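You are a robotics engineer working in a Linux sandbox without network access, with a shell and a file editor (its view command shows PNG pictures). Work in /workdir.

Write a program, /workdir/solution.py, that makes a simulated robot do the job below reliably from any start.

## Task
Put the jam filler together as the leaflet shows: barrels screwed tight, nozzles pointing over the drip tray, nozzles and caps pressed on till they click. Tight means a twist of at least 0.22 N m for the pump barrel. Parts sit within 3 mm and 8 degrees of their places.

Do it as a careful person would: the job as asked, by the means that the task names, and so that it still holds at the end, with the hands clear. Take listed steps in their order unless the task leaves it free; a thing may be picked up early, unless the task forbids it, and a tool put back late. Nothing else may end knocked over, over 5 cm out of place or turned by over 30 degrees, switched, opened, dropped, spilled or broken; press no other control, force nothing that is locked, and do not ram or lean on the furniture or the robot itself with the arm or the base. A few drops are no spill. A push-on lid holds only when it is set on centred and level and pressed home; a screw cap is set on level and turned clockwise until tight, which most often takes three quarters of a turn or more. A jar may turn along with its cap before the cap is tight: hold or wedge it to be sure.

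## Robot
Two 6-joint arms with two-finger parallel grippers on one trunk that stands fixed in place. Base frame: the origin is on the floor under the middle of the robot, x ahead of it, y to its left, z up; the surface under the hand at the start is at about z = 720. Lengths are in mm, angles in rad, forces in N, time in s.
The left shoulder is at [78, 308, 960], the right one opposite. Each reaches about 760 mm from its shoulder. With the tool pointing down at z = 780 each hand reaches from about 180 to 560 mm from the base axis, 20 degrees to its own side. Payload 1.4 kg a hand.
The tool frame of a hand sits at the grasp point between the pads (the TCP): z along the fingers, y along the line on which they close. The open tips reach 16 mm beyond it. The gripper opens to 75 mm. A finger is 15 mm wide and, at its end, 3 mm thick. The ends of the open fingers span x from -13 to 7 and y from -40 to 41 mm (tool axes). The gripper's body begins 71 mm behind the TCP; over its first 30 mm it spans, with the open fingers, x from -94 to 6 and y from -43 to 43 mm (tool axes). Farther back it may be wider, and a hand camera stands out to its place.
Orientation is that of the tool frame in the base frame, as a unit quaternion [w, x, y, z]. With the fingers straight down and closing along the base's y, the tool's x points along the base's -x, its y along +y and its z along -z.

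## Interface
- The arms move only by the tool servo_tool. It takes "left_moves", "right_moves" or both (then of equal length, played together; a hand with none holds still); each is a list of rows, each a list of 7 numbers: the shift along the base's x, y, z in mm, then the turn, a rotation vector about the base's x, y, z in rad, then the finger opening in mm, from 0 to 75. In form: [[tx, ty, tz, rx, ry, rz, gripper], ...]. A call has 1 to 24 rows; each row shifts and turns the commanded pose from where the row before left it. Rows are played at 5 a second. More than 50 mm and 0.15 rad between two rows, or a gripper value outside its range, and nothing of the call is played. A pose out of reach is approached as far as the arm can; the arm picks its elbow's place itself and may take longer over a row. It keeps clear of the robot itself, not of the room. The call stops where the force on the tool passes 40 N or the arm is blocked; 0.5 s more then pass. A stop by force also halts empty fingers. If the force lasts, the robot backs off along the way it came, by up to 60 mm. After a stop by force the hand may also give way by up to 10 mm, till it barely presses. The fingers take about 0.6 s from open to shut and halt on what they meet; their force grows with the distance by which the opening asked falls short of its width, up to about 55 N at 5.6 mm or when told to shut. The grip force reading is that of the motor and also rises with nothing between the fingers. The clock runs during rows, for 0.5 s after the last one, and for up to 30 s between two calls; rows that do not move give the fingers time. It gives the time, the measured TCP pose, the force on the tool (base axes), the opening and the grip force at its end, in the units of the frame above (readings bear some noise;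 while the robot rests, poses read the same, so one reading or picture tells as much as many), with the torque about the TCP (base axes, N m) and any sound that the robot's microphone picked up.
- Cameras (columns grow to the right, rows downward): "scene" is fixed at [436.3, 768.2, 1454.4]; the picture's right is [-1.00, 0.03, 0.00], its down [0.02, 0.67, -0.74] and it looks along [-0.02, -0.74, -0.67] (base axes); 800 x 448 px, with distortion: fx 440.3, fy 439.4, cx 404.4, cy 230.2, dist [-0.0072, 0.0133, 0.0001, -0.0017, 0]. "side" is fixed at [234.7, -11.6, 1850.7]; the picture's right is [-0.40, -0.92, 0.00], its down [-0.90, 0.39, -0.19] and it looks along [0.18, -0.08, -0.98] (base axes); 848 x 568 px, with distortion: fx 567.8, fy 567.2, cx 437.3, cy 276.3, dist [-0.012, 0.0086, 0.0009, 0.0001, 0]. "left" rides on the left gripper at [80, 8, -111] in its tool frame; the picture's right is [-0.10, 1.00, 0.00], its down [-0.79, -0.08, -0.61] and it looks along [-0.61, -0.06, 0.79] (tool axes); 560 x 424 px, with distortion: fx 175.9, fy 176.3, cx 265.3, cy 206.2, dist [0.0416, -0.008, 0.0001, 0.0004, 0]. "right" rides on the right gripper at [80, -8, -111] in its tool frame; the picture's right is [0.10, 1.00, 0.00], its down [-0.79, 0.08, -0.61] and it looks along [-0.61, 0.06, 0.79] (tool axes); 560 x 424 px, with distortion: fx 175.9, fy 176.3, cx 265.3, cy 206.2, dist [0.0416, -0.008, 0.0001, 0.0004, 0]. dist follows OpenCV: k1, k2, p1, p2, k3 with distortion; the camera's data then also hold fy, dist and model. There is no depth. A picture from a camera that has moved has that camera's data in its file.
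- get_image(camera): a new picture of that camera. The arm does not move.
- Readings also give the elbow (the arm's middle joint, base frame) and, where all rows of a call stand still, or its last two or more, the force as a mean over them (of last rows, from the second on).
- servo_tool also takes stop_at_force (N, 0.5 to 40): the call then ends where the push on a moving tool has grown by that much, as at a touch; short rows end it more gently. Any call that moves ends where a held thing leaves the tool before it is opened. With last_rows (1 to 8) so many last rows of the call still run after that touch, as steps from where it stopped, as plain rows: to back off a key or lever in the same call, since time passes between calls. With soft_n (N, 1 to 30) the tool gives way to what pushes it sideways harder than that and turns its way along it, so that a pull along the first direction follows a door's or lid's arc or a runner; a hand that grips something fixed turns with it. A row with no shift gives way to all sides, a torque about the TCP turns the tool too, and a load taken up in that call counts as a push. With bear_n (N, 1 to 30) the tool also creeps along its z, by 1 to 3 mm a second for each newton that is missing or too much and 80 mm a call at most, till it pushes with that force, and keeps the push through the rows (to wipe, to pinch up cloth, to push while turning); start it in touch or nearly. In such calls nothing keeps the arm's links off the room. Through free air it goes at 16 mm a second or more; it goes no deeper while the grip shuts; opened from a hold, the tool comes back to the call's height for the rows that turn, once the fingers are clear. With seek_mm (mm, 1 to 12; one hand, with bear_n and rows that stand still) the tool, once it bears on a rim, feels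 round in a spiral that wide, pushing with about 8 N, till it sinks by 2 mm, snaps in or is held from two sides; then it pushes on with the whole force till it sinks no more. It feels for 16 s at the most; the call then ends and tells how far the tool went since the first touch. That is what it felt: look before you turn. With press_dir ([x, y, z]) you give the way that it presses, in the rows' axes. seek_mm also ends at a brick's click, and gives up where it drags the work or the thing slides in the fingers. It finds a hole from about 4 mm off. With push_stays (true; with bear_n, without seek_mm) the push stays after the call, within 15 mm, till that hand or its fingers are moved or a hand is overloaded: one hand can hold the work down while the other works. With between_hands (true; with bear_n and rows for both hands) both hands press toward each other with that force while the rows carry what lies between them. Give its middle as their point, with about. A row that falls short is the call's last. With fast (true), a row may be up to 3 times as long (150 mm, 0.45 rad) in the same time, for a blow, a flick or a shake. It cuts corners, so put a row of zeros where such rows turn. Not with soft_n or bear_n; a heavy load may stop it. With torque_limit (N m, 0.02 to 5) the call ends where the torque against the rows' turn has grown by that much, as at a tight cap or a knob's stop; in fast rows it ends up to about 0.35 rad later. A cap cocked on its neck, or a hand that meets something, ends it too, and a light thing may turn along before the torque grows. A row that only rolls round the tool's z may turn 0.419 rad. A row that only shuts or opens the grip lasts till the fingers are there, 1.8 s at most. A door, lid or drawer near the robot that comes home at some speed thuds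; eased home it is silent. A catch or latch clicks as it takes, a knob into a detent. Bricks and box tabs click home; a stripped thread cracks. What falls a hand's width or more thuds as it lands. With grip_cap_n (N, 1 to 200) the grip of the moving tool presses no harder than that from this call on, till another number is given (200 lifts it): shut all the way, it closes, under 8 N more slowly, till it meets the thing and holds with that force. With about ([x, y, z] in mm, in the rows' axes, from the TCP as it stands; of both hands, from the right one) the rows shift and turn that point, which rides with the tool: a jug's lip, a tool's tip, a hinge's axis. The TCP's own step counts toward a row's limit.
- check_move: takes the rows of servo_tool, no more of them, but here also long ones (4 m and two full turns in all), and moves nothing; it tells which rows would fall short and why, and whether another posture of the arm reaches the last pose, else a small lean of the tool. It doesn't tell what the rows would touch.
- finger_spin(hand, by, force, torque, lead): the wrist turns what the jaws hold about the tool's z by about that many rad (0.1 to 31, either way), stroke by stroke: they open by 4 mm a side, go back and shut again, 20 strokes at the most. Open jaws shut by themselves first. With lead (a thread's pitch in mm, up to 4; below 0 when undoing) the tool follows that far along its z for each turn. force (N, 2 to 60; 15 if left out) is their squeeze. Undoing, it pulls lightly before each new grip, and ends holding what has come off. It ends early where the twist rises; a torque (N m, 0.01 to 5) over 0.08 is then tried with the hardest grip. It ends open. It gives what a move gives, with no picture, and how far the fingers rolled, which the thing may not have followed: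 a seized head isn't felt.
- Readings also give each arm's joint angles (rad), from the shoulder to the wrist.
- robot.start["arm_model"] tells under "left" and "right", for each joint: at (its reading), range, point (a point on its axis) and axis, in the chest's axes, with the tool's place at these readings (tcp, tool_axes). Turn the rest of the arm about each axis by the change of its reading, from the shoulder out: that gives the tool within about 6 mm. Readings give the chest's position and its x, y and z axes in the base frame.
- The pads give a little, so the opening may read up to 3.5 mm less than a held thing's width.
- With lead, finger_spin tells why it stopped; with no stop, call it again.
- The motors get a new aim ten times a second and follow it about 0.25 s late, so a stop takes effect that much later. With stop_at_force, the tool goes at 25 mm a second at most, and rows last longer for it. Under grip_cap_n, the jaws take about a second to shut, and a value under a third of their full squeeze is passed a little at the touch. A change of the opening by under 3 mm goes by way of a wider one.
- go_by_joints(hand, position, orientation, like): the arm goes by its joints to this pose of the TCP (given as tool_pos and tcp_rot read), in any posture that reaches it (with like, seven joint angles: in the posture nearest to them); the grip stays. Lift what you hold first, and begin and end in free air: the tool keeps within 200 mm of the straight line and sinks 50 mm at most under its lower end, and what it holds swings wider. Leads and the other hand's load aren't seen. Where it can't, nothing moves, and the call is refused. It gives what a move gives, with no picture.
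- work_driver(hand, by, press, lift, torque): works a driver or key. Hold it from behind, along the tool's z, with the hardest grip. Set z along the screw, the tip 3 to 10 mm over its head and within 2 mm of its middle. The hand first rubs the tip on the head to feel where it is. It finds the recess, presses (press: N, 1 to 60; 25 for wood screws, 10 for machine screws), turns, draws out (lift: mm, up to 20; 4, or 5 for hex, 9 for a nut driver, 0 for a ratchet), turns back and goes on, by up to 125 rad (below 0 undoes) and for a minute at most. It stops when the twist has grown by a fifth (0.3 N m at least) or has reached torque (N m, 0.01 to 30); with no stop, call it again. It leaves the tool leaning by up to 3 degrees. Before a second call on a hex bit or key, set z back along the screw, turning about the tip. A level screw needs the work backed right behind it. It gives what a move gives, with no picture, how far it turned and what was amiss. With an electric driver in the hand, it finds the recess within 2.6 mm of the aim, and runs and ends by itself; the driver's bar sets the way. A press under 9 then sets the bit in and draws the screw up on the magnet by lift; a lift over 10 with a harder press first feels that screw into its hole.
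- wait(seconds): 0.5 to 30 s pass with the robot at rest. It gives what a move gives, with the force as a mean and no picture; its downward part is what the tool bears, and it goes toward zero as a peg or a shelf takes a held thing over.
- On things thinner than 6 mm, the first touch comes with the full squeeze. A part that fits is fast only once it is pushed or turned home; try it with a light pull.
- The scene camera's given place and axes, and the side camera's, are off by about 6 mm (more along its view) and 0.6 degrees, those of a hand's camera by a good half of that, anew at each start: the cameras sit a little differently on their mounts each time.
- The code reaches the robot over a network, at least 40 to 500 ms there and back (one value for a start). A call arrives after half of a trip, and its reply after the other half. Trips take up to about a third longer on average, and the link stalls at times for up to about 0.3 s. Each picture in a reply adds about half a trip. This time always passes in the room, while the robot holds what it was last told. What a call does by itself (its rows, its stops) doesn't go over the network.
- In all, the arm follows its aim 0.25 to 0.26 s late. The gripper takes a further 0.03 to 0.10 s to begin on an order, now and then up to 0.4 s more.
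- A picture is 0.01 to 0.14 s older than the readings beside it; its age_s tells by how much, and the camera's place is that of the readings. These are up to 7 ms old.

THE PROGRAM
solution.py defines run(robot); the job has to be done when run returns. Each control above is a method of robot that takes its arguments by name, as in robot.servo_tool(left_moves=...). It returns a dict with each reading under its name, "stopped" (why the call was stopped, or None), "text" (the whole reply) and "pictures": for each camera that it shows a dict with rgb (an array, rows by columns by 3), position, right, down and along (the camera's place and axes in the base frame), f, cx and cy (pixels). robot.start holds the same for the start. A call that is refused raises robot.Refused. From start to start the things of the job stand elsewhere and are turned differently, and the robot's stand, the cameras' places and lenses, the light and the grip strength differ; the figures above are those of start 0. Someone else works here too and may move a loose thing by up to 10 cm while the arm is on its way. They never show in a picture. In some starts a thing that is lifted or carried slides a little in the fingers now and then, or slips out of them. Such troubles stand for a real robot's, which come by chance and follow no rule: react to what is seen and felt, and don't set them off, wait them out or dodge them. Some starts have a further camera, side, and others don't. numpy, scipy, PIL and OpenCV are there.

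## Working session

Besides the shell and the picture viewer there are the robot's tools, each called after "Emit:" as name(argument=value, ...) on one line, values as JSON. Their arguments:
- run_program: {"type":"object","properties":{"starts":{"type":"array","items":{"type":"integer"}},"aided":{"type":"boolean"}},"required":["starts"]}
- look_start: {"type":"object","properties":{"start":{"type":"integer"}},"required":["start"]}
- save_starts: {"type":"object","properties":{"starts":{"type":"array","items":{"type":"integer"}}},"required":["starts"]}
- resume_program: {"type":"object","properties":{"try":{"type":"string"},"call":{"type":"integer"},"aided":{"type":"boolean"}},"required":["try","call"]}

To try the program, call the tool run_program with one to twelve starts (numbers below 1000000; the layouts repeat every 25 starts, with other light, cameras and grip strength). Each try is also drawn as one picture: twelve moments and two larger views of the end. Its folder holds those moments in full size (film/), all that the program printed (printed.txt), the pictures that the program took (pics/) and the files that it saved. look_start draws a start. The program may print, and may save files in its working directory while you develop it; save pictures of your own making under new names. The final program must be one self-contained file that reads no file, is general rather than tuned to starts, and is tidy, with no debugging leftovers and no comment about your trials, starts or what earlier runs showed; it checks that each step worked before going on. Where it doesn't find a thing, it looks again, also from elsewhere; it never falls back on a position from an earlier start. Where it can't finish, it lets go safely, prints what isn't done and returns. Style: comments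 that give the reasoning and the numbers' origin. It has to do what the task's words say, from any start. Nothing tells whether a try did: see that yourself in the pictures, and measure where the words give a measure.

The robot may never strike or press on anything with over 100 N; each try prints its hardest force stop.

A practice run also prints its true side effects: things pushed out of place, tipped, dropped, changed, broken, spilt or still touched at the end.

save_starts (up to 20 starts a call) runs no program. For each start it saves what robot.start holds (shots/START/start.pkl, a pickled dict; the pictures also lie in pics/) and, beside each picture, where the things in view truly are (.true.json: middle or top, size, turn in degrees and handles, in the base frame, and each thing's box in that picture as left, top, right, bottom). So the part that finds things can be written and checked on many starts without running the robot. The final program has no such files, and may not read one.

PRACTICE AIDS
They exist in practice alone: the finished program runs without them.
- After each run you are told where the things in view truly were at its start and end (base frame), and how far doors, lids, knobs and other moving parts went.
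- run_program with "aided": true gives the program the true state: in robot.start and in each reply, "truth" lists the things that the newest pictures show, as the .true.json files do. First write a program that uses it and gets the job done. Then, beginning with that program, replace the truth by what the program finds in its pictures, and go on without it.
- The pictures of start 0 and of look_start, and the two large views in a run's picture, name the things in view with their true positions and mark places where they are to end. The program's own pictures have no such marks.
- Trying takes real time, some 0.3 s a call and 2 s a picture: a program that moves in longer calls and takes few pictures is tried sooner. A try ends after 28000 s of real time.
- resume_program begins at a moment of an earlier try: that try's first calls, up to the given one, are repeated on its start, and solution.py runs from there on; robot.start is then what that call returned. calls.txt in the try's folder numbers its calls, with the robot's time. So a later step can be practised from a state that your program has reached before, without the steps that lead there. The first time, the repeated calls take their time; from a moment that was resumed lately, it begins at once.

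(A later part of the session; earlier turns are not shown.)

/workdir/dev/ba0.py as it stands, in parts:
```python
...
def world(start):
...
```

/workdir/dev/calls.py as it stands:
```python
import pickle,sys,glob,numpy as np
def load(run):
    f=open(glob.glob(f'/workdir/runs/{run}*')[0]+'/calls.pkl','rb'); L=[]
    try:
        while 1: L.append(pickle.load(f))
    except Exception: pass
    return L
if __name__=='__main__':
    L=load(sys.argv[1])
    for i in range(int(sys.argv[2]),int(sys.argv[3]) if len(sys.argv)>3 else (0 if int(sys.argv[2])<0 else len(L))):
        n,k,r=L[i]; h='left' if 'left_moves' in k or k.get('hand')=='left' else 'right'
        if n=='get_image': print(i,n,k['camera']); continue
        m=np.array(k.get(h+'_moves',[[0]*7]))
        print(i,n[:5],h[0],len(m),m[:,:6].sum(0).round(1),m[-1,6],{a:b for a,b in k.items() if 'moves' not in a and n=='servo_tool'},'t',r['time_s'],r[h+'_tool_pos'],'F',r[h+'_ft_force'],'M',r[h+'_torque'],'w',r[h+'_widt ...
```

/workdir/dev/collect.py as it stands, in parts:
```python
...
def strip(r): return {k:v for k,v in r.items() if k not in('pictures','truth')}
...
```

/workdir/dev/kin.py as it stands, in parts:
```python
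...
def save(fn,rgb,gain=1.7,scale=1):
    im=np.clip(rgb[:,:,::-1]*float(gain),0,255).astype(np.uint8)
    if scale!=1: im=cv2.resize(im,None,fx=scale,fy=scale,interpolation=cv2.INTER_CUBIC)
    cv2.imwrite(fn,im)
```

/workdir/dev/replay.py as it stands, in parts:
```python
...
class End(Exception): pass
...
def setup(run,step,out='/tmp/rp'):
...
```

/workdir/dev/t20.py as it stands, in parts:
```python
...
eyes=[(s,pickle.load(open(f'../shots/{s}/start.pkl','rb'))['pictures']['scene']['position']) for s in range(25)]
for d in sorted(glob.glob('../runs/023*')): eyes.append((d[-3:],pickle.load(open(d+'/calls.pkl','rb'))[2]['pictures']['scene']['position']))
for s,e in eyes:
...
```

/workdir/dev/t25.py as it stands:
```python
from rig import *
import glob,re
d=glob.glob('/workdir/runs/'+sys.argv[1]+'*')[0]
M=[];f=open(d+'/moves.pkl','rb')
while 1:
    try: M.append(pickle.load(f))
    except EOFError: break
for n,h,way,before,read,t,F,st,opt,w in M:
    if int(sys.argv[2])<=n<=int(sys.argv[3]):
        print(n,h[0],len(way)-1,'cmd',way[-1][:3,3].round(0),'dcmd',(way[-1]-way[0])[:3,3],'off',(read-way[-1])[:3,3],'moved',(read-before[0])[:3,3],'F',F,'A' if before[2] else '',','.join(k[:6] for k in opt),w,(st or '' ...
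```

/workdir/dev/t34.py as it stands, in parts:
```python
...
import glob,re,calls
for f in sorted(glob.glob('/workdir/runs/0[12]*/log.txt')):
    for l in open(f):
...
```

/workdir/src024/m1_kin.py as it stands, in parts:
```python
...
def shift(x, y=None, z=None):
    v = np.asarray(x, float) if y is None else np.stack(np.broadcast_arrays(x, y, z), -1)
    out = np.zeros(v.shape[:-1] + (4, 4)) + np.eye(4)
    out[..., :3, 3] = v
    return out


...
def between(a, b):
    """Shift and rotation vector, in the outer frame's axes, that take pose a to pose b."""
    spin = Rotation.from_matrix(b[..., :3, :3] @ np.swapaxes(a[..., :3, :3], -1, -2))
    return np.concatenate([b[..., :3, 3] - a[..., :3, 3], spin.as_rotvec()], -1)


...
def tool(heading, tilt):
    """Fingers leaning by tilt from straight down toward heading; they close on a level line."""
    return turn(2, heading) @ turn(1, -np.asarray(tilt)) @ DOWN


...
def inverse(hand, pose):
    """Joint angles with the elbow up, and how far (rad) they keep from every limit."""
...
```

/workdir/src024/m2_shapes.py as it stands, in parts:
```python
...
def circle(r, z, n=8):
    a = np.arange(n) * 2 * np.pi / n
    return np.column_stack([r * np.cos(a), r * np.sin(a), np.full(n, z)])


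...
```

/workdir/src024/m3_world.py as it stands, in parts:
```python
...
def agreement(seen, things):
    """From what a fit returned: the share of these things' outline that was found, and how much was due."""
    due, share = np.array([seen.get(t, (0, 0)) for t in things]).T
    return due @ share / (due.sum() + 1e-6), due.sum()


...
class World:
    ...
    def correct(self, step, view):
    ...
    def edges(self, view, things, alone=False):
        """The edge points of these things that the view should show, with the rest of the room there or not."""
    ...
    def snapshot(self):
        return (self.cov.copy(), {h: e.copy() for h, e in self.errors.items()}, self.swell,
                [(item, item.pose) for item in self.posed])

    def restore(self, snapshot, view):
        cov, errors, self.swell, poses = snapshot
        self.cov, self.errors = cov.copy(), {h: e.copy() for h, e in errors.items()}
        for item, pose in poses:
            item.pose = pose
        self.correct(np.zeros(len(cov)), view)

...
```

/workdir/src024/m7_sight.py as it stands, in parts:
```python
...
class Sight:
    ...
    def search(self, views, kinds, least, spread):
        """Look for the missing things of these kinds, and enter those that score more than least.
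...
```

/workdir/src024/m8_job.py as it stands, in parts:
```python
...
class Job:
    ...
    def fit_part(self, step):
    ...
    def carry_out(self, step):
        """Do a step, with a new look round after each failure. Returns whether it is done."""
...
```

```bash
cd /workdir; cat solution.py; cat dev/rig.py dev/ed.py dev/replay.py dev/build.py dev/t35.py dev/t9.py dev/util.py
```

```text
import sys; sys.path[:0]=['/workdir/src','/workdir/dev']
from rig import *
cv2.setNumThreads(1)
def run(robot):
    job=Job(Tap(robot)); job.run(); job.arms.robot.log('END',len(job.fitted),'cpu',time.process_time())
"""dev helpers for running on the robot: call log, checkpoints, truth"""
from util import *
from m8_job import *
import os,json
class Tap:
    def __init__(s,robot,n0=0):
        s.r=robot; s.start=robot.start; s.Refused=robot.Refused; s.n=n0; s.f=open('calls.pkl','wb'); s.truth=robot.start.get('truth'); s.t=open('log.txt','w',buffering=1)
        pickle.dump(('start',{},s.slim(robot.start)),s.f)
    def slim(s,r):
        r=dict(r); r['pictures']={c:{k:v for k,v in p.items() if k!='rgb'} for c,p in r.get('pictures',{}).items()}; return r
    def __getattr__(s,name):
        def call(**k):
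            r=getattr(s.r,name)(**k); s.n+=1; pickle.dump((name,k,s.slim(r)),s.f); s.f.flush()
            if r.get('truth'):
                s.truth=r['truth']
            if r.get('stopped') and 'torque grew' not in r['stopped']: s.log('   stop',r['stopped'][:90])
            if r.get('heard','snap')!='snap': s.log('   heard',r['heard'])
            return r
        return call
    def moved(s,h,way,before,read,r,opt):
        with open('moves.pkl','ab') as f: pickle.dump((s.n,h,way,before,read,r['time_s'],r[h+'_ft_force'],r['stopped'],opt,r[h+'_width']),f)
    def checkpoint(s,job,name,**extra):
        A=job.arms; A.robot=None; A.__dict__.pop('view',None); rp=A.reply; A.reply=s.slim(rp); A.world.__dict__.pop('last',None)
        pickle.dump((job,s.n,extra),open(f'cp_{name}.pkl','wb')); A.robot=s; A.reply=rp; s.log('== cp',name)
    def true(s,kind,T):
        mid=apply(T,SHAPES[kind].ball[0]); C=[t for t in s.truth or [] if NAME.get(t['name'])==kind and norm(np.array(t['centre'])-mid)<30]
        if not C: return ''
        t=min(C,key=lambda t:norm(np.array(t['centre'])-mid)); return f"d{(np.array(t['centre'])-mid)[:2]} z{t['foot_top_z'][0]-720:.0f} tilt{t['tilt']}"
    def trouble(s,t,kind):
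        s.log('TROUBLE',t,[(x['centre'],x['foot_top_z'],x['tilt']) for x in s.truth or [] if NAME.get(x['name'])==kind])
    def log(s,*a): print(s.n,*a,file=s.t)
def sounds(r):
    import re
    return [l[:110].replace('the commanded pose is now the measured one','').replace('tool went since the first touch','went') for l in r['text'].split('\n') if not re.match(r'(time_s|left|right|chest|truth|stopped)',l) and l.strip()]
def restore(robot,path):
    job,n,extra=pickle.load(open(path,'rb')); job.arms.robot=Tap(robot,n)
    for t in job.world.things: t.shape=SHAPES[t.kind]
    return job,extra
LOOSE=[8,8,.3,.003,.003,.08]
def truth_init(A):
    w=A.world; R=A.robot
    for h in HANDS: A.follow(h,[inverse(h,shift(0,0,0)@park_pose(h))[0]])
    V=[]; tr={}
    for t in R.start['truth']: tr[t['name'],tuple(t['centre'])]=t
    for c in ('scene','side'):
        if c in R.start['pictures']:
            V.append(A.picture(c))
            for t in R.truth: tr[t['name'],tuple(t['centre'])]=t
    T=candidates(w,V,'base',(400,650,-200,250),1)[0][1]; b=np.round((T[:2,3]-(15,0))/50)*50+(15,0)
    base=w.put(Thing('base',None),None,on_table(*b),[4,4,.3,.002,.002,.02]); w.things.append(Thing('room',np.eye(4),base))
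    tp=true_poses(tr.values()); noz=[T for k,T in tp if k=='nozzle']; hop=[T for k,T in tp if k=='hopper']
    Rk=on_table(*hop[0][:2,3],yaw_of(noz[0])); w.put(Thing('rack',None),None,Rk,[2,2,.3,.002,.002,.02])
    tp=[x for x in tp if x[0]!='nozzle']+[('nozzle',Rk@shift(*a,10)) for a in NOZZLE_HOLDERS]
    for k,T in tp: w.put(Thing(k,None),None,T,[1,1,.3,.003,.003,.02])
    for v in V:
        w.fit(v,spreads=(8,5,3,2,1.3,.9)); w.drop_slot(v)
    for h,p,hd,tl in (('left',(340,330,960),0,-.1),('left',(440,400,925),.35,.15),('left',(450,130,920),-.3,.2),('left',None,0,0),('right',(340,-280,960),0,-.1),('right',(430,-110,935),.35,.15),('right',(420,-340,930),-.3,.1)):
        if p is None: A.park(h); continue
        A.follow(h,[inverse(h,shift(p)@tool(hd,tl))[0]]); s=A.look(h); R.log('survey',h,bool(s))
    return base
def rel_truth(A,kind,near):
    """true pose of the thing of this kind nearest to a point"""
    C=[t for t in A.robot.truth if NAME[t['name']]==kind]
    if not C: return 'not in view'
    t=min(C,key=lambda t:norm(np.array(t['centre'])-near)); return f"c{t['centre']} z{t['foot_top_z']} yaw{t['yaw']} tilt{t['tilt']}"
def sub(path,old,new):
    path=path if path.startswith('/') else '/workdir/src/'+path
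    s=open(path).read(); assert s.count(old)==1,(path,old,s.count(old))
    open(path,'w').write(s.replace(old,new))
def span(path,a,b,new):
    """replace from the start of a up to (not including) b"""
    path=path if path.startswith('/') else '/workdir/src/'+path
    s=open(path).read(); assert s.count(a)==1,(path,a,s.count(a)); i=s.index(a); j=len(s) if b is None else s.index(b,i+1)
    open(path,'w').write(s[:i]+new+s[j:])
"""replay a recorded run through the current code, leniently"""
from rig import *
import glob,calls
class End(Exception): pass
def sig(n,k):
    if n!='servo_tool': return n,k.get('camera')
    h='left' if 'left_moves' in k else 'right'
    return n,h,round(k[h+'_moves'][-1][6])==0,tuple(sorted(a for a in k if a in('bear_n','seek_mm','torque_limit','grip_cap_n')))
class Replay:
    Refused=End
    def __init__(s,run,n):
        s.dir=glob.glob(f'/workdir/runs/{run}*')[0]; s.L=calls.load(run); s.i=n
        pics=sorted((p for p in glob.glob(s.dir+'/pics/*.png') if not p.split('/')[-1].startswith('000')),key=lambda p:int(p.split('/')[-1].split('_')[0]))
        s.pic=dict(zip([i for i,l in enumerate(s.L) if l[0]=='get_image'],pics)); s.start=s.L[0][2]; s.last=s.L[n][2]; s.tap=None
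    def __getattr__(s,name):
        def call(**k):
            want=sig(name,k); plain=lambda g:g[0]=='go_by_joints' or g[0]=='servo_tool' and not g[3]
            j=s.i+1
            while j<len(s.L) and sig(*s.L[j][:2])!=want and (plain(sig(*s.L[j][:2])) or s.L[j][1].get('camera')=='scene') and not plain(want): j+=1
            if j>=len(s.L): raise End('end')
            if sig(*s.L[j][:2])!=want:
                if plain(want): s.tap.n=s.i-1; return dict(s.last,stopped=None)
                raise End(f'diverged at {s.i}: {want}')
            if name=='get_image' and j>s.i+1: s.job.arms.note(next(s.L[m][2] for m in range(j-1,0,-1) if s.L[m][0]!='get_image'))
            s.i=j; s.tap.n=j-1; r=s.L[j][2]
            if name=='get_image':
                c=k['camera']; return dict(r,pictures={c:dict(r['pictures'][c],rgb=cv2.imread(s.pic[j])[:,:,::-1])})
            s.last=r; return r
        return call
def setup(run,step,out='/tmp/rp'):
    d=glob.glob(f'/workdir/runs/{run}*')[0]; os.makedirs(out,exist_ok=True); os.chdir(out)
    job,n,_=pickle.load(open(f'{d}/cp_{step}.pkl','rb')); R=Replay(run,n); R.job=job; job.arms.robot=R.tap=Tap(R,n); R.tap.truth=R.last.get('truth')
    for t in job.world.things: t.shape=SHAPES[t.kind]
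    job.tried={s:[] for s in STEPS}; job.arms.__dict__.setdefault('drift',dict.fromkeys(HANDS,0.))
    if 'parking' not in job.world.__dict__: job.world.parking={h:parking(job.world,h,np.array([436,768,1454.])) for h in HANDS}
    job.fitted={STEPS[i]:p for i,p in enumerate(job.fitted.values())}
    return job,R
"""join the modules into one file: python build.py OUT"""
import glob,re,sys
HEAD='''"""Puts the jam filler together.

The leaflet's order is: drip tray, nozzles, valves, sealing rings, barrels, pistons, cross bar, caps,
hopper, follower, lid. Every fit has about a millimetre of play, while the arms' readings are off by
several millimetres and degrees. So one Kalman filter holds the arms' errors, the cameras' places and the
pose of every thing, and each picture updates it by matching the outlines of simple models of the parts.
Lengths are in mm, angles in rad, forces in N; poses are 4 x 4 matrices in the robot's base frame.
"""
from collections import namedtuple
from contextlib import suppress
from functools import cached_property, lru_cache

import cv2
import numpy as np
from scipy.spatial import ConvexHull
from scipy.spatial.transform import Rotation
'''
parts=[]
for f in sorted(glob.glob('/workdir/src/m?_*.py')):
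    L=[l for l in open(f).read().split('\n') if '#DEV' not in l and not re.match(r'(import|from) ',l)]
    parts.append('\n'.join(L).strip('\n'))
s=HEAD+'\n'+'\n\n\n'.join(parts)+'\n\n\ndef run(robot):\n    Job(robot).run()\n'
s=re.sub(r',\n\s+\)\)\n','))\n',s)
s=re.sub(r'\n\n\n+(    )',r'\n\n\1',s); s=re.sub(r'\n{4,}','\n\n\n',s)
compile(s,'solution.py','exec'); open(sys.argv[1],'w').write(s); print(len(s.split('\n')),'lines; longest',max(map(len,s.split('\n'))))
from replay import *
run,step=sys.argv[1],int(sys.argv[2]); job,R=setup(run,step)
try: job.carry_out(STEPS[step])
except End as e: print('end',e)
os.system('grep -v "   \\. " log.txt | cut -c1-200 | tail -'+sys.argv[3])
from replay import *
ims=[]; take=World.take_in
def hook(w,v,anew=False):
    if want and R.i>=want[0]:
        want.pop(0); b=w.snapshot()
        for sp in (NARROW,):
            s=w.fit(v,spreads=sp); print(R.i,[(t.kind,round(a),float(round(b_,2))) for t,(a,b_) in s.items() if a>3]); 
            ims.append(overlay(w,v,1))
            w.restore(b,v)
        if not want: raise End()
    return take(w,v,anew)
World.take_in=hook
for a in sys.argv[1:]:
    run,step,*want=a.split(':'); step=int(step); want=list(map(int,want)); job,R=setup(run,step)
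    try: job.fit_part(STEPS[step])
    except (End,Trouble) as e: print(e)
if ims: save('/tmp/a.png',ims,2)
import sys; sys.path.insert(0,'/workdir/src')
from m4_find import *
import pickle,time
np.set_printoptions(precision=1,suppress=True,linewidth=170)
NAME={'drip tray':'tray','pump valve':'valve','seal ring':'ring','piston':'piston','push bar':'bar','jam hopper':'hopper','follower plate':'follower','hopper lid':'lid','pump barrel':'barrel','piston cap':'cap','filling nozzle':'nozzle'}
def true_poses(truth):
    out=[]
    for t in truth:
        k=NAME[t['name']]; c=t['centre']; T=shift(c[0],c[1],t['foot_top_z'][0])@turn(2,np.radians(t['yaw']))
        if k=='nozzle': T=T@turn(2,np.pi/2)@shift(26.5,0,0)
        out.append((k,T))
    return out
def reading_pose(r,h):
    w,x,y,z=r[h+'_tcp_rot']; T=shift(r[h+'_tool_pos']); T[:3,:3]=Rotation.from_quat([x,y,z,w]).as_matrix(); return T
def overlay(w,view,scale=2,box=None,gain=None):
    e,miss,steep,things=w.last
    im=np.clip(view.rgb*(gain or 135/np.median(view.rgb)),0,255).astype(np.uint8)
    im=cv2.resize(im,None,fx=scale,fy=scale,interpolation=cv2.INTER_CUBIC)
    for p,m,s in zip(e.uv,miss,steep):
        cv2.circle(im,tuple(((p+.5)*scale*8-4).astype(int)),9,(0,255,0) if abs(m)<.8 and s>.035 else (255,0,255),-1,cv2.LINE_AA,3)
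    if box: im=im[box[1]*scale:box[3]*scale,box[0]*scale:box[2]*scale]
    return im
def save(fn,ims,cols=2):
    if not isinstance(ims,list): ims=[ims]; cols=1
    H=max(i.shape[0] for i in ims);W=max(i.shape[1] for i in ims)
    ims=[np.pad(i,((0,H-i.shape[0]),(0,W-i.shape[1]),(0,0))) for i in ims]; ims+=[ims[0]*0]*(-len(ims)%cols)
    cv2.imwrite(fn,np.vstack([np.hstack(ims[i:i+cols]) for i in range(0,len(ims),cols)])[:,:,::-1])
class EdgeStats:
    """regress edge offsets on the two face normals, per edge group"""
    def __init__(s): s.D={}
    def add(s,w,v,maxd=330):
        e,miss,steep,things=w.last; idx=e.columns[8]
        lum=lookup(v.image,e.uv-e.normal*1.2).mean(1)-lookup(v.image,e.uv+e.normal*1.2).mean(1)
        for i,t in enumerate(things):
            T=w.pose(t); R=T[:3,:3]; eye=apply(inv(T),v.pose[:3,3])
            for k in np.flatnonzero((e.owner==i)&(norm(e.point-v.pose[:3,3])<maxd)):
                row=t.shape.edges[idx[k]]; f1,f2=row[6:9],row[9:12]; g=e.gradient[k]@R; s_=eye-row[:3]
                cr=row[14]==0 and s_@f1>0 and s_@f2>0
                s.D.setdefault((str(t.kind if isinstance(t.kind,str) else t.kind[0]),t.shape.labels[idx[k]].split(' [')[0],'cr' if cr else 'si'),[]).append((miss[k],steep[k],e.weight[k],g@f1,g@f2,norm(g),lum[k],row[14]))
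    def report(s,only=None):
        for key in sorted(s.D):
            if only and key[0] not in only: continue
            A=np.array(s.D[key]); m,st,wt=A[:,:3].T
            if wt.sum()<12: continue
            X=A[:,3:5] if A[0,7]==0 and key[2]=='cr' else A[:,3:6] if A[0,7]==0 else A[:,5:6]; x=np.zeros(X.shape[1]); ok=st>.03
            for _ in range(8):
                r=m-X@x; W=wt*ok/(1+(r/.6)**2)**2; x=np.linalg.solve(X.T@(X*W[:,None])+np.eye(len(x))*2,X.T@(W*m))
            print(f"{key[0]:8}{key[1]:22}{key[2]} n{wt.sum():5.0f} hit {np.average(ok&(abs(m)<.8),weights=wt):.2f}>{np.average(ok&(abs(r)<.8),weights=wt):.2f} med {np.median(abs(r[ok])) if ok.any() else 9:.2f} st {np.median(st):.2f} lum {np.median(A[:,6]):+.2f}/{np.mean(A[:,6]>0):.1f} fix",np.array2string(x,precision=1))
def ortho(v,z,x0,x1,y0,y1,res):
    xs=np.arange(x1,x0,-res);ys=np.arange(y1,y0,-res)
    X=np.stack([xs[:,None]+0*ys[None],ys[None]+0*xs[:,None],np.full((len(xs),len(ys)),float(z))],-1)
    im=np.clip(lookup(v.image,v.project(X)[0])*130,0,255).astype(np.uint8).copy()
    for x in range(-(-x0//100)*100,x1,100): cv2.line(im,(0,int((x1-x)/res)),(8,int((x1-x)/res)),(255,255,0)); cv2.putText(im,str(x),(10,int((x1-x)/res)+4),0,.35,(255,255,0))
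    for y in range(-(-y0//100)*100,y1,100): cv2.line(im,(int((y1-y)/res),0),(int((y1-y)/res),8),(255,255,0)); cv2.putText(im,str(y//100),(int((y1-y)/res)-6,20),0,.35,(255,255,0))
    return im
```

```bash
cd /workdir/dev; export OMP_NUM_THREADS=1 OPENBLAS_NUM_THREADS=1
cat > t36.py <<'E'
"""replay steps over many runs; print matching log lines: python t36.py glob steps pattern [part]"""
from replay import *
import re
runs=sorted(os.path.basename(d) for d in glob.glob('/workdir/runs/'+sys.argv[1]))
if len(sys.argv)>4: runs=runs[int(sys.argv[4])::2]
for run in runs:
    for step in map(int,sys.argv[2].split(',')):
        if not os.path.exists(f'/workdir/runs/{run}/cp_{step}.pkl'): continue
        job,R=setup(run,step,f'/tmp/rp{os.getpid()}')
        try: job.fit_part(STEPS[step]); end=''
        except (End,Trouble) as e: end=str(e)
        L=[l.strip()[:int(os.environ.get('W',130))] for l in open('log.txt') if re.search(sys.argv[3],l)]
        print(run[-3:],step,' // '.join(L),'!!'+end if end else '',flush=True)
E
(W=22 python t36.py '02[34]_*' 9,10 'left [0-9]' 0 > /tmp/o0.txt 2>&1 &  W=22 python t36.py '02[34]_*' 9,10 'left [0-9]' 1 > /tmp/o1.txt 2>&1; wait); cat /tmp/o0.txt /tmp/o1.txt
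```

```text
125 9 528   left 29/0.43 t86 
125 10 561   left 29/0.58 t89 
131 9 453   left 33/0.31 t78 // 455   left 0/0.00 t785 !!the piston doesn't sit in its place
131 10 488   left 30/0.46 t82 
137 9 470   left 29/0.45 t77 
137 10 498   left 29/0.42 t81 
152 9 489   left 30/0.41 t85 
155 9 512   left 32/0.35 t87 
160 9 564   left 32/0.48 t89 
160 10 599   left 29/0.50 t94 
164 9 563   left 31/0.48 t85 
164 10 591   left 31/0.54 t88 
166 9 537   left 34/0.32 t84 // 539   left 30/0.25 t84 !!the piston doesn't sit in its place
126 9 493   left 31/0.36 t77 
126 10 527   left 29/0.59 t81 
128 9 438   left 31/0.39 t68 
128 10 468   left 30/0.12 t73 // 470   left 29/0.16 t73 !!the piston doesn't sit in its place
130 9 613   left 30/0.39 t93 
130 10 640   left 29/0.52 t96 
133 9 466   left 34/0.39 t71 
133 10 494   left 27/0.57 t74 
147 9 536   left 28/0.50 t93 
147 10 566   left 27/0.52 t97 
151 9  !!the piston slipped out of the fingers
154 9 512   left 27/0.49 t90 
154 10 547   left 27/0.55 t94 
159 9 544   left 33/0.35 t89 
163 9 528   left 30/0.37 t10 
165 9 498   left 32/0.37 t88 
172 9 533   left 29/0.44 t78 
172 10 568   left 25/0.41 t82 
```

```bash
cd /workdir/dev; export OMP_NUM_THREADS=1 OPENBLAS_NUM_THREADS=1
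cat > t37.py <<'E'
from replay import *
ims=[]; ev=Sight.evidence
def hook(s,views,thing):
    r=ev(s,views,thing); w=s.world; v=views[0]
    e=w.edges(v,[thing]); c=e.uv.mean(0).astype(int) if len(e.uv) else np.array([280,200])
    im=np.clip(v.rgb*(135/np.median(v.rgb)),0,255).astype(np.uint8); k=4
    im=cv2.resize(im,None,fx=k,fy=k,interpolation=cv2.INTER_CUBIC); raw=im.copy()
    for p,pa in zip(e.uv,e.paint): cv2.circle(im,tuple(((p+.5)*k*8-4).astype(int)),9,(255,255,0) if pa==STEEL else (255,0,255),-1,cv2.LINE_AA,3)
    x0,y0=max(c[0]-35,0)*k,max(c[1]-55,0)*k
    ims.append(np.hstack([raw[y0:y0+110*k,x0:x0+70*k],im[y0:y0+110*k,x0:x0+70*k]]))
    print(run,r,s.seen.get(thing),[(int(p),round(float(e.weight[e.paint==p].sum()),1)) for p in np.unique(e.paint)])
    raise End()
Sight.evidence=hook
for a in sys.argv[1:]:
    run,step=a.split(':'); step=int(step); job,R=setup(run,step)
    try: job.fit_part(STEPS[step])
    except (End,Trouble) as e: print(e)
save('/tmp/a.png',ims,3)
E
python t37.py 023_start131:9 024_start166:9 023_start128:10 024_start155:9 023_start125:10 024_start160:9
```

```text
023_start131 (np.float64(33.29466234499192), np.float64(0.31395087260818666)) (np.float64(33.3187766325645), np.float64(0.7675309958066623)) [(2, 5.9), (5, 27.4)]

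024_start166 (np.float64(34.467615486867494), np.float64(0.31546837582110543)) (np.float64(34.54748033570311), np.float64(0.6701531486238919)) [(2, 5.4), (5, 29.0)]

023_start128 (np.float64(29.591503926096994), np.float64(0.11814618110908809)) (np.float64(31.49019338563244), np.float64(0.12702367213232232)) [(5, 29.6)]

024_start155 (np.float64(32.101630993108834), np.float64(0.3521761519078641)) (np.float64(32.146475067720445), np.float64(0.6733454407739872)) [(2, 2.4), (5, 29.7)]

023_start125 (np.float64(29.05730382724554), np.float64(0.5820716749370539)) (np.float64(29.049840890962308), np.float64(0.896729210625958)) [(5, 29.1)]

024_start160 (np.float64(31.522314299521852), np.float64(0.47845239913152443)) (np.float64(31.53367854032203), np.float64(0.7972313456708454)) [(2, 0.8), (5, 30.7)]
```

View /tmp/a.png

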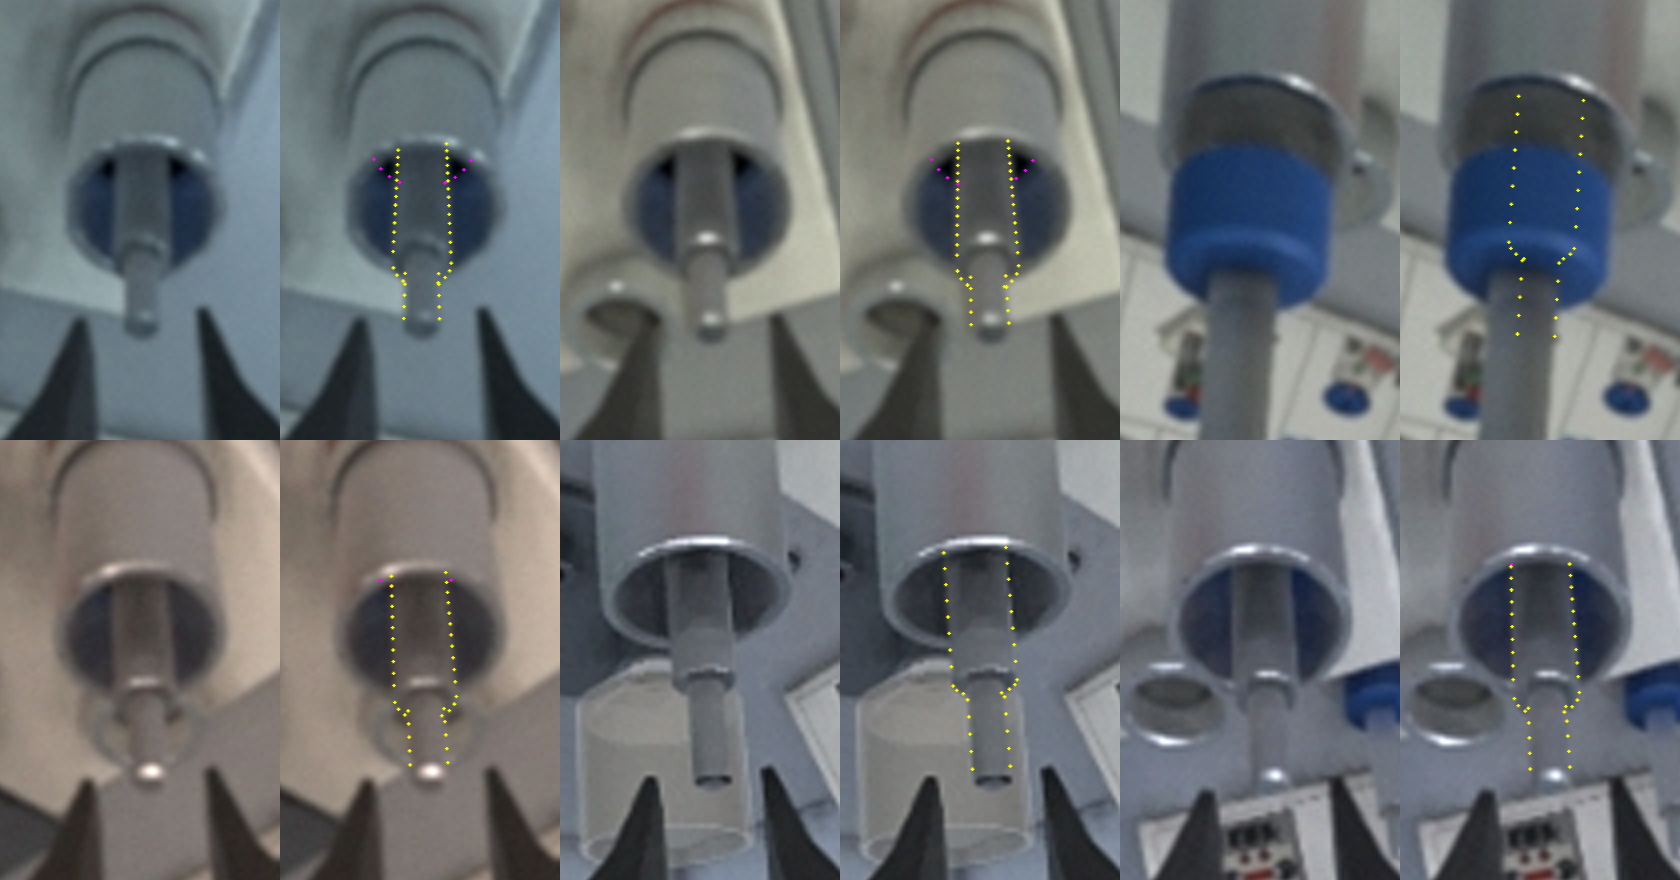

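```bash
cd /workdir/dev; export OMP_NUM_THREADS=1 OPENBLAS_NUM_THREADS=1
python - <<'E'
from rig import *
np.set_printoptions(precision=2)
for h in HANDS:
    for x,y,hd in PARKING[h]:
        for z,t in ((990,0),(990,.2),(990,.35),(960,0),(960,.2)):
            q,r=inverse(h,shift(x,y,z)@tool(hd,t)); print(h,x,y,z,t,q,round(float(r),2))
E
grep -n -B3 -A3 "no match" ../runs/024_start160/log.txt | grep -v "   \. " | cut -c1-170 | head -50;  grep -n -B3 -A3 "no match" ../runs/024_start164/log.txt | grep -v "   \. "| cut -c1-170 | head -20; grep -c "no match" ../runs/02[34]*/log.txt | tr '\n' ' ' | sed 's/..\/runs\///g; s/\/log.txt//g'
```

```text
left 240 400 990 0 [-0.42 -0.1   1.88  1.36  1.57 -0.42] 0.17
left 240 400 990 0.2 [-0.48 -0.27  2.    1.23  1.48 -0.48] 0.3
left 240 400 990 0.35 [-0.55 -0.39  2.09  1.14  1.39 -0.52] 0.4
left 240 400 960 0 [-0.42 -0.1   2.    1.24  1.57 -0.42] 0.29
left 240 400 960 0.2 [-0.48 -0.27  2.12  1.11  1.48 -0.48] 0.42
left 330 480 990 0 [-0.55  0.37  1.34  1.43  1.57 -0.25] 0.11
left 330 480 990 0.2 [-0.58  0.18  1.57  1.2   1.52 -0.27] 0.34
left 330 480 990 0.35 [-0.6   0.05  1.73  1.03  1.47 -0.29] 0.51
left 330 480 960 0 [-0.55  0.37  1.47  1.31  1.57 -0.25] 0.23
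left 330 480 960 0.2 [-0.58  0.18  1.69  1.08  1.52 -0.27] 0.46
left 120 520 990 0 [-1.29 -0.    1.79  1.36  1.57 -0.09] 0.18
left 120 520 990 0.2 [-1.3  -0.18  1.94  1.19  1.55 -0.1 ] 0.35
left 120 520 990 0.35 [-1.31 -0.32  2.05  1.06  1.53 -0.11] 0.47
left 120 520 960 0 [-1.29  0.    1.9   1.24  1.57 -0.09] 0.3
left 120 520 960 0.2 [-1.3  -0.18  2.06  1.07  1.55 -0.1 ] 0.46
right 240 -330 990 0 [-0.13 -0.18  1.95  1.37  1.57 -0.13] 0.16
right 240 -330 990 0.2 [-0.16 -0.36  2.06  1.24  1.54 -0.15] 0.3
right 240 -330 990 0.35 [-0.18 -0.5   2.16  1.14  1.51 -0.17] 0.39
right 240 -330 960 0 [-0.13 -0.17  2.06  1.25  1.57 -0.13] 0.28
right 240 -330 960 0.2 [-0.16 -0.37  2.19  1.12  1.54 -0.15] 0.41
264-394   rested t592 off[-0.2  0.1] z62.6 lean[-0.5  1. ] part 67/0.75 filler 0.81/208 L0 F[-2.3, 0.6, 2.7] w41.1  | d[ 5.7 -2.8] z62 tilt0
265-397   left 75/0.78 t595 off[ 0.5 -0.5] z60.7 lean[-0.3  0.4] part 75/0.81 filler 0.79/226 L0   | d[ 4.8 -1.6] z62 tilt0
266-397 ### screw right tilt 10 from 99 to -39
267:402    no match right
268-402 TROUBLE the filler isn't where it was [([515.0, 60.0, 808.0], [773.0, 843.0], 0), ([515.0, -60.0, 817.0], [782.0, 852.0], 0)]
269-409    vantage left [430. 110. 925.] 0 True
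270-412    vantage right [ 430. -110.  935.] 0 True
--
272-415    trace base 0.50
273-415    trace rack 0.64
274-415 ### screw right tilt 10 from 99 to -39
275:417    no match right
276-417 TROUBLE the filler isn't where it was [([515.0, 60.0, 808.0], [773.0, 843.0], 0), ([515.0, -60.0, 817.0], [782.0, 852.0], 0)]
277-424    vantage left [430. 110. 925.] 0 True
278-428    vantage right [ 430. -110.  935.] 0 True
--
280-430    trace base 0.50
281-430    trace rack 0.64
282-430 ### screw right tilt 10 from 99 to -39
283:432    no match right
284-432 TROUBLE the filler isn't where it was [([515.0, 60.0, 808.0], [773.0, 843.0], 0), ([515.0, -60.0, 817.0], [782.0, 852.0], 0)]
285-439    vantage left [430. 110. 925.] 0 True
286-443    vantage right [ 430. -110.  935.] 0 True
275-424   rested t629 off[-0.1 -0.1] z61.4 lean[0.2 0.1] part 69/0.71 filler 0.78/217 L0 F[-3.6, 2.8, 0.2] w40.7  | d[0.4 3.9] z62 tilt0
276-427   left 75/0.82 t631 off[ 0.1 -0.2] z60.7 lean[0. 0.] part 75/0.81 filler 0.79/231 L0   | d[0.2 4.1] z62 tilt0
277-427 ### screw left tilt 5 from 39 to -99
278:429    no match left
279-429 TROUBLE the filler isn't where it was [([465.0, 210.0, 808.0], [773.0, 843.0], 0), ([465.0, 90.0, 817.0], [782.0, 852.0], 0)]
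280-432    short far as the arm can: row 15 (row 15: joint 4 at its end (1 is at the shoulder); short by 10.0 mm and 0.017 rad)
281-432 TROUBLE the left hand met something on its way [([465.0, 210.0, 808.0], [773.0, 843.0], 0), ([465.0, 90.0, 817.0], [782.0, 852.0], 0)]
023_start125:0 023_start126:0 023_start127:2 023_start128:0 023_start129:0 023_start130:0 023_start131:0 023_start133:3 023_start134:4 023_start135:0 023_start137:0 023_start147:1 024_start150:0 024_start151:0 024_start152:0 024_start154:0 024_start155:0 024_start159:0 024_start160:3 024_start163:1 024_start164:1 024_start165:0 024_start166:0 024_start172:0 
```

```bash
cd /workdir/dev; export OMP_NUM_THREADS=1 OPENBLAS_NUM_THREADS=1
sed -i 's/try: job.fit_part(STEPS\[step\])/try: job.carry_out(STEPS[step])/' t9.py
grep -h "== cp" ../runs/024_start160/log.txt | tr '\n' ' '; grep -h "== cp" ../runs/024_start164/log.txt | tr '\n' ' '; cat t34.py
```

```text
0 == cp 0 56 == cp 1 83 == cp 2 112 == cp 3 154 == cp 4 185 == cp 5 219 == cp 6 252 == cp 7 368 == cp 8 531 == cp 9 564 == cp 10 599 == cp 11 631 == cp 12 658 == cp 13 686 == cp 14 721 == cp 15 755 == cp 16 0 == cp 0 110 == cp 1 144 == cp 2 179 == cp 3 209 == cp 4 237 == cp 5 266 == cp 6 296 == cp 7 399 == cp 8 529 == cp 9 563 == cp 10 591 == cp 11 618 == cp 12 692 == cp 13 from rig import *
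import glob,re,calls
for f in sorted(glob.glob('/workdir/runs/0[12]*/log.txt')):
    for l in open(f):
        m=re.match(r'(\d+) TROUBLE the (\w+) slipped',l)
        if not m: continue
        run=f.split('/')[-2]; L=calls.load(run); n=int(m.group(1))
        g=max(i for i in range(n) if L[i][1].get('grip_cap_n')==200); h='left' if 'left_moves' in L[g][1] else 'right'
        r=L[n][2]; p=np.array(r[h+'_tool_pos'])
        print(run,m.group(2),'calls',n-g,'t %.1f'%(r['time_s']-L[g][2]['time_s']),'from',np.round(L[g][2][h+'_tool_pos']),'at',p.round(),(r['stopped'] or '')[:22],len(L[n][1].get(h+'_moves',[])),'w',L[g][2][h+'_width'],L[n-1][2].get(h+'_width'),'F',L[g][2][h+'_grasp_force'])
```

```bash
cd /workdir/dev; export OMP_NUM_THREADS=1 OPENBLAS_NUM_THREADS=1
python t9.py 024_start160:8:402 024_start164:8:429 2>&1 | cut -c1-400
```

```text
402 [('base', 76, 0.07), ('lid', 33, 0.0), ('follower', 5, 0.0), ('rack', 32, 0.22), ('hopper', 78, 0.0), ('nozzle', 41, 0.09), ('nozzle', 39, 0.22), ('ring', 16, 0.0), ('ring', 12, 0.0), ('piston', 47, 0.07), ('piston', 29, 0.16), ('bar', 81, 0.16), ('tray', 36, 0.0), ('cap', 17, 0.0), ('barrel', 49, 0.11), ('barrel', 62, 0.17), (('finger', -1), 19, 1.0), (('finger', 1), 19, 1.0), ('palm', 23, 0.

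429 [('base', 94, 0.12), ('rack', 16, 0.0), ('hopper', 13, 0.12), ('nozzle', 35, 0.0), ('nozzle', 41, 0.09), ('ring', 16, 0.05), ('ring', 17, 0.0), ('follower', 58, 0.01), ('piston', 52, 0.23), ('piston', 27, 0.17), ('bar', 25, 0.1), ('tray', 31, 0.13), ('cap', 20, 0.0), ('barrel', 63, 0.06), ('barrel', 70, 0.06), (('finger', -1), 19, 1.0), (('finger', 1), 19, 0.95), ('palm', 19, 1.0)]
```

View /tmp/a.png

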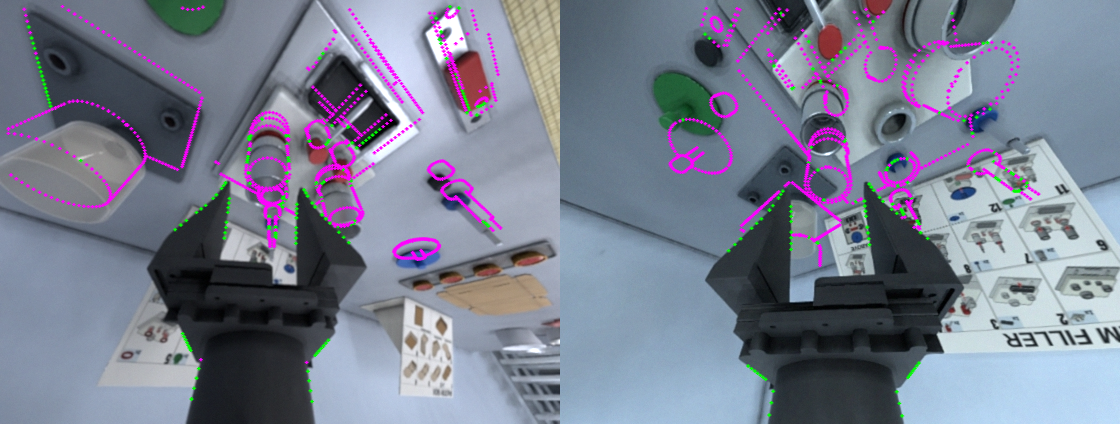

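```bash
cd /workdir/dev; export OMP_NUM_THREADS=1 OPENBLAS_NUM_THREADS=1
python - <<'E'
from rig import *
import calls
np.set_printoptions(precision=2)
for run,h,a,b in (('024_start160','right',399,403),('024_start164','left',426,433)):
    L=calls.load(run)
    for i in range(a,b):
        n,k,r=L[i]
        if n=='get_image':
            p=r['pictures'][k['camera']]; print(i,n,k,p.get('age_s'),np.round(p['position']))
        else: print(i,n,len(k.get(h+'_moves',[])),r['time_s'],r[h+'_tool_pos'],np.array(r[h+'_joint angles']),r[h+'_ft_force'],[l[-150:] for l in r['text'].split('\n') if 'reach' in l or 'longer' in l])
    job,n,_=pickle.load(open(f'/workdir/runs/{run}/cp_8.pkl','rb')); print(job.world.errors[h][ZERO],job.world.errors[h][SAG])
E
python t25.py 024_start164 426 433 | cut -c1-220
```

```text
399 servo_tool 0 602.9 [247.5, -332.9, 990.0] [-0.18 -0.2   0.    1.96  1.32  1.52 -0.15] [-0.6, 0.4, 0.8] []
400 go_by_joints 0 603.8 [247.5, -332.9, 990.0] [-0.18 -0.2   0.    1.96  1.32  1.52 -0.15] [0.3, -0.5, 0.0] []
401 servo_tool 19 608.4 [517.2, -55.5, 884.6] [ 0.47  1.1   0.    0.51  1.28  1.52 -0.02] [-3.8, -1.5, -0.9] []
402 get_image {'camera': 'right'} 0.095 [ 432. -117.  972.]
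[ 0.02 -0.01 -0.01  0.07  0.05 -0.01] [0. 0. 0.]
426 servo_tool 3 631.3 [474.9, 91.8, 870.9] [ 0.48  0.65  0.    1.4   0.75  1.59 -0.05] [0.1, -0.4, -1.4] []
427 get_image {'camera': 'left'} 0.1 [378. 154. 949.]
428 servo_tool 8 634.4 [464.0, 98.4, 883.6] [ 0.48  1.11  0.    0.53  1.54  1.6  -0.05] [4.6, -2.3, 0.3] []
429 get_image {'camera': 'left'} 0.087 [401. 142. 998.]
430 servo_tool 1 636.9 [464.1, 98.1, 883.1] [ 0.48  1.09  0.    0.56  1.52  1.6  -0.05] [-0.9, 0.6, 0.3] []
431 servo_tool 3 638.1 [441.0, 109.8, 925.1] [ 0.48  0.89  0.    0.77  1.5   1.6  -0.05] [3.6, -1.9, 0.8] []
432 servo_tool 18 641.7 [349.7, 459.1, 987.1] [-0.46  0.48  0.    1.22  1.52  1.61 -0.18] [2.5, 0.4, 0.6] ['left hand out of reach, approached as far as the arm can: row 15 (row 15: joint 4 at its end (1 is at the shoulder); short by 10.0 mm and 0.017 rad)']
[-0.01 -0.   -0.02 -0.08 -0.04 -0.02] [0.01 0.02 0.  ]
426 l 3 cmd [471.  95. 874.] dcmd [ 3.  -1.7 42.4] off [ 3.4 -2.7 -2.8] moved [ 5.1 -3.6 37.9] F [0.1, -0.4, -1.4]   50.9 
428 l 8 cmd [467.  97. 886.] dcmd [-4.2  2.6 11.9] off [-3.3  1.3 -2. ] moved [-10.9   6.6  12.7] F [4.6, -2.3, 0.3]   60.7 
430 l 1 cmd [464.  98. 884.] dcmd [-3.3  1.3 -2. ] off [ 0.1 -0.3 -0.5] moved [ 0.1 -0.3 -0.5] F [-0.9, 0.6, 0.3]   60.7 
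431 l 3 cmd [437. 113. 928.] dcmd [-26.7  14.5  44.7] off [ 3.7 -3.1 -3.2] moved [-23.1  11.7  42. ] F [3.6, -1.9, 0.8]   60.7 
432 l 18 cmd [335. 472. 992.] dcmd [-102.2  358.7   63.6] off [ 14.6 -12.5  -4.8] moved [-91.3 349.3  62. ] F [2.5, 0.4, 0.6]   60.7 
433 l 1 cmd [350. 459. 987.] dcmd [0. 0. 0.] off [-0.1  0.   0. ] moved [-0.1  0.   0. ] F [2.0, 2.1, 0.4] A  60.7 
```

```bash
cd /workdir/dev; export OMP_NUM_THREADS=1 OPENBLAS_NUM_THREADS=1
cat > t38.py <<'E'
from replay import *
np.set_printoptions(precision=3)
take=World.take_in; ims=[]
def hook(w,v,anew=False):
    if R.i>=want:
        h=v.hand; b=w.snapshot(); T0=w.tool(h); slot=w.arm_slot[h][PLAY]; res=[]
        st=[t for t in w.things if t.holder not in HANDS]
        for d3 in (0,-.03,-.06,-.09,-.12,-.16,-.2,-.25):
            for d4 in (-.08,-.04,0,.04):
                w.restore(b,v); w.cov[slot,slot]+=.02**2; w.errors[h][PLAY][2]+=d3; w.errors[h][PLAY][3]+=d4; w.correct(np.zeros(len(w.cov)),v)
                s=w.fit(v,spreads=WIDE); res.append((agreement(s,st)[0],d3,d4,w.errors[h][PLAY].copy(),between(T0,w.tool(h))))
        for r in sorted(res,key=lambda r:-r[0])[:3]: print(r)
        print('q',w.joints[h])
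        raise End()
    return take(w,v,anew)
World.take_in=hook
for a in sys.argv[1:]:
    run,step,want=a.split(':'); step=int(step); want=int(want); job,R=setup(run,step)
    try: job.carry_out(STEPS[step])
    except (End,Trouble) as e: print(e)
E
python t38.py 024_start160:8:402 024_start164:8:429; grep -h "no match" -B1 ../runs/023_start1{27,33,34,47}/log.txt ../runs/024_start163/log.txt | cut -c1-120
```

```text
(np.float64(0.7520547448587619), 0, 0.04, array([-0.006, -0.034,  0.105, -0.033, -0.002, -0.004]), array([-8.91 , -7.844, -9.942, -0.017,  0.034, -0.001]))
(np.float64(0.7457323756081802), -0.03, 0.04, array([-0.006, -0.03 ,  0.097, -0.029, -0.002, -0.005]), array([-8.808, -7.847, -9.939, -0.017,  0.035, -0.001]))
(np.float64(0.16206804935554292), 0, 0, array([ 0.013,  0.015, -0.004,  0.014,  0.021,  0.003]), array([-4.54 ,  0.957, -5.979, -0.03 ,  0.012,  0.006]))
q [ 0.475  1.1    0.517  1.28   1.518 -0.021]

(np.float64(0.7266903514918647), -0.06, -0.04, array([-0.006, -0.018, -0.103, -0.015, -0.004, -0.   ]), array([ 20.813, -11.03 ,  32.23 ,  -0.064,  -0.12 ,   0.001]))
(np.float64(0.7230538362837212), -0.16, 0.04, array([-0.005,  0.02 , -0.18 ,  0.027, -0.003, -0.   ]), array([ 21.36 , -11.335,  32.313,  -0.062,  -0.117,   0.001]))
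(np.float64(0.7199120204055902), -0.2, 0.04, array([-0.005,  0.031, -0.201,  0.039, -0.003, -0.   ]), array([ 21.436, -11.381,  32.346,  -0.061,  -0.116,   0.001]))
q [ 0.479  1.105  0.535  1.542  1.605 -0.047]

241 ### 4 valve left tilt 45 cost 10.7 at [679.1 271.4 719.8]
244    no match left
--
272     home 1 [[1.8, 0.3, -1.5]] [ 1.4  0.2 -1.3] q3 0.57
273    no match left
--
750   lowered t1098 off[1.2 1.6] z96.1 lean[-0.2 -0.3] part 64/0.91 filler 0.51/130 L0 F[-2.2, -2.2, 0.1] w16.4  | d[-5.
752    no match right
--
1076   lowered t1558 off[-0.9 -0.6] z153.5 lean[-0.1 -0.2] part 65/0.67 filler 0.55/174 L1 F[-1.4, -1.3, 0.7] w18.3  | d
1078    no match right
--
1341   sought t1938 off[11.4 -3.9] z160.8 lean[-4.8  1.9] part 65/0.71 filler 0.57/175 L0 F[-0.2, 0.7, 3.3] w18.4  | d[-
1343    no match left
--
50     home 1 [[1.1, -0.4, 1.2]] [ 2.3  0.  -0.1] q3 2.14
56    no match right
--
67    weak piston 94/0.38 d[-2.9  4.4] z0 tilt0
69    no match right
--
80    weak piston 94/0.38 d[-2.9  4.4] z0 tilt0
82    no match right
--
103    weak piston 104/0.38 d[-2.1  4.4] z0 tilt0
105    no match right
--
696     home 2 [[1.2, 0.5, -0.7]] [5.2 2.6 4.4] q3 0.70
697    no match right
--
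357 ### 8 barrel left tilt 35 cost 0.9 at [464.2 495.6 720. ]
359    no match left
```

```bash
cd /workdir/dev; export OMP_NUM_THREADS=1 OPENBLAS_NUM_THREADS=1
cat > t39.py <<'E'
"""elbow error against posture, from replays"""
from replay import *
np.set_printoptions(precision=3)
take=World.take_in; out=[]
def hook(w,v,anew=False):
    if not v.hand: return take(w,v,anew)
    h=v.hand; q=w.joints[h].copy(); e=w.errors[h].copy(); e[PLAY]=0; keep=w.errors[h]; w.errors[h]=e; T0=w.tool(h); w.errors[h]=keep
    s=take(w,v,anew)
    prev=[R.L[i][2][h+'_joint angles'] for i in range(R.i,0,-1) if R.L[i][0]=='servo_tool' and h+'_moves' in R.L[i][1]][:2]
    out.append((run,R.i,h,q,w.level,between(T0,w.tool(h)),w.errors[h][PLAY].copy(),np.array(prev[0])-np.array(prev[-1]),R.last[h+'_ft_force'],R.L[R.i-1][0]))
    return s
World.take_in=hook
runs=sorted(os.path.basename(d) for d in glob.glob('/workdir/runs/02[34]_*'))[int(sys.argv[1])::2]
for run in runs:
    for step in range(1,17):
        if not os.path.exists(f'/workdir/runs/{run}/cp_{step}.pkl'): continue
        job,R=setup(run,step,f'/tmp/rp{os.getpid()}')
        try: job.carry_out(STEPS[step])
        except (End,Trouble) as e: pass
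pickle.dump(out,open(f'/tmp/el{sys.argv[1]}.pkl','wb'))
E
(timeout 570 python t39.py 0 >/dev/null 2>/tmp/e0 & timeout 570 python t39.py 1 >/dev/null 2>/tmp/e1; wait); tail -3 /tmp/e0 /tmp/e1; ls -la /tmp/el?.pkl
```

```text
tail: option used in invalid context -- 3
ls: cannot access '/tmp/el?.pkl': No such file or directory
```

```bash
cd /workdir/dev; export OMP_NUM_THREADS=1 OPENBLAS_NUM_THREADS=1
cp -r /workdir/src /tmp/src_el; sed -i "s#^pickle.dump(out#    pickle.dump(out#" t39.py
nohup python t39.py 0 >/dev/null 2>/tmp/e0 &
nohup python t39.py 1 >/dev/null 2>/tmp/e1 &
sleep 5; python t34.py | cut -c1-170
```

```text
018_start101 ring calls 4 t 4.9 from [601. 287. 740.] at [546. 308. 911.] stopped in row 8 (left 18 w 44.0 44.0 F 54.1
018_start101 ring calls 26 t 44.3 from [464. 135. 737.] at [ 426. -117.  939.] stopped in row 15 (rig 15 w 44.1 None F 54.2
018_start111 valve calls 31 t 60.2 from [274. 306. 755.] at [470.  55. 818.] stopped in row 3 (left 3 w 12.0 12.0 F 60.6
020_start121 barrel calls 3 t 2.4 from [572. 262. 775.] at [571. 261. 822.] stopped in row 1 (left 11 w 40.1 None F 53.2
020_start121 bar calls 1 t 1.2 from [340. 101. 742.] at [346. 101. 786.]  3 w 21.3 21.3 F 53.4
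023_start125 cap calls 3 t 5.8 from [410. 257. 745.] at [516.   4. 936.] stopped in row 17 (lef 17 w 21.7 None F 54.6
023_start129 tray calls 3 t 4.9 from [ 343. -315.  743.] at [ 387. -262.  860.] stopped in row 7 (righ 15 w 1.9 None F 58.6
023_start133 follower calls 1 t 1.2 from [ 416. -312.  773.] at [ 422. -313.  822.]  3 w 16.2 16.2 F 59.6
023_start135 ring calls 11 t 12.9 from [613. 161. 739.] at [508. -60. 813.] stopped in row 4 (left 4 w 44.2 None F 55.3
023_start147 barrel calls 1 t 2.4 from [654. 264. 788.] at [654. 264. 829.] stopped in row 3 (left 3 w 41.0 41.0 F 50.8
024_start150 barrel calls 4 t 4.7 from [ 673. -131.  775.] at [ 615. -116.  894.] stopped in row 9 (righ 13 w 41.0 None F 54.7
024_start151 barrel calls 4 t 5.5 from [438. 220. 776.] at [484. 155. 897.] stopped in row 8 (left 14 w 40.0 None F 53.6
024_start151 piston calls 1 t 1.3 from [527. 279. 793.] at [530. 278. 837.]  3 w 12.4 12.4 F 53.9
024_start164 cap calls 3 t 4.5 from [362.  20. 740.] at [427. 102. 938.] stopped in row 12 (lef 16 w 21.6 None F 51.6
024_start165 piston calls 3 t 5.8 from [593. 361. 801.] at [468. 156. 946.] stopped in row 14 (lef 14 w 12.6 None F 54.1
```

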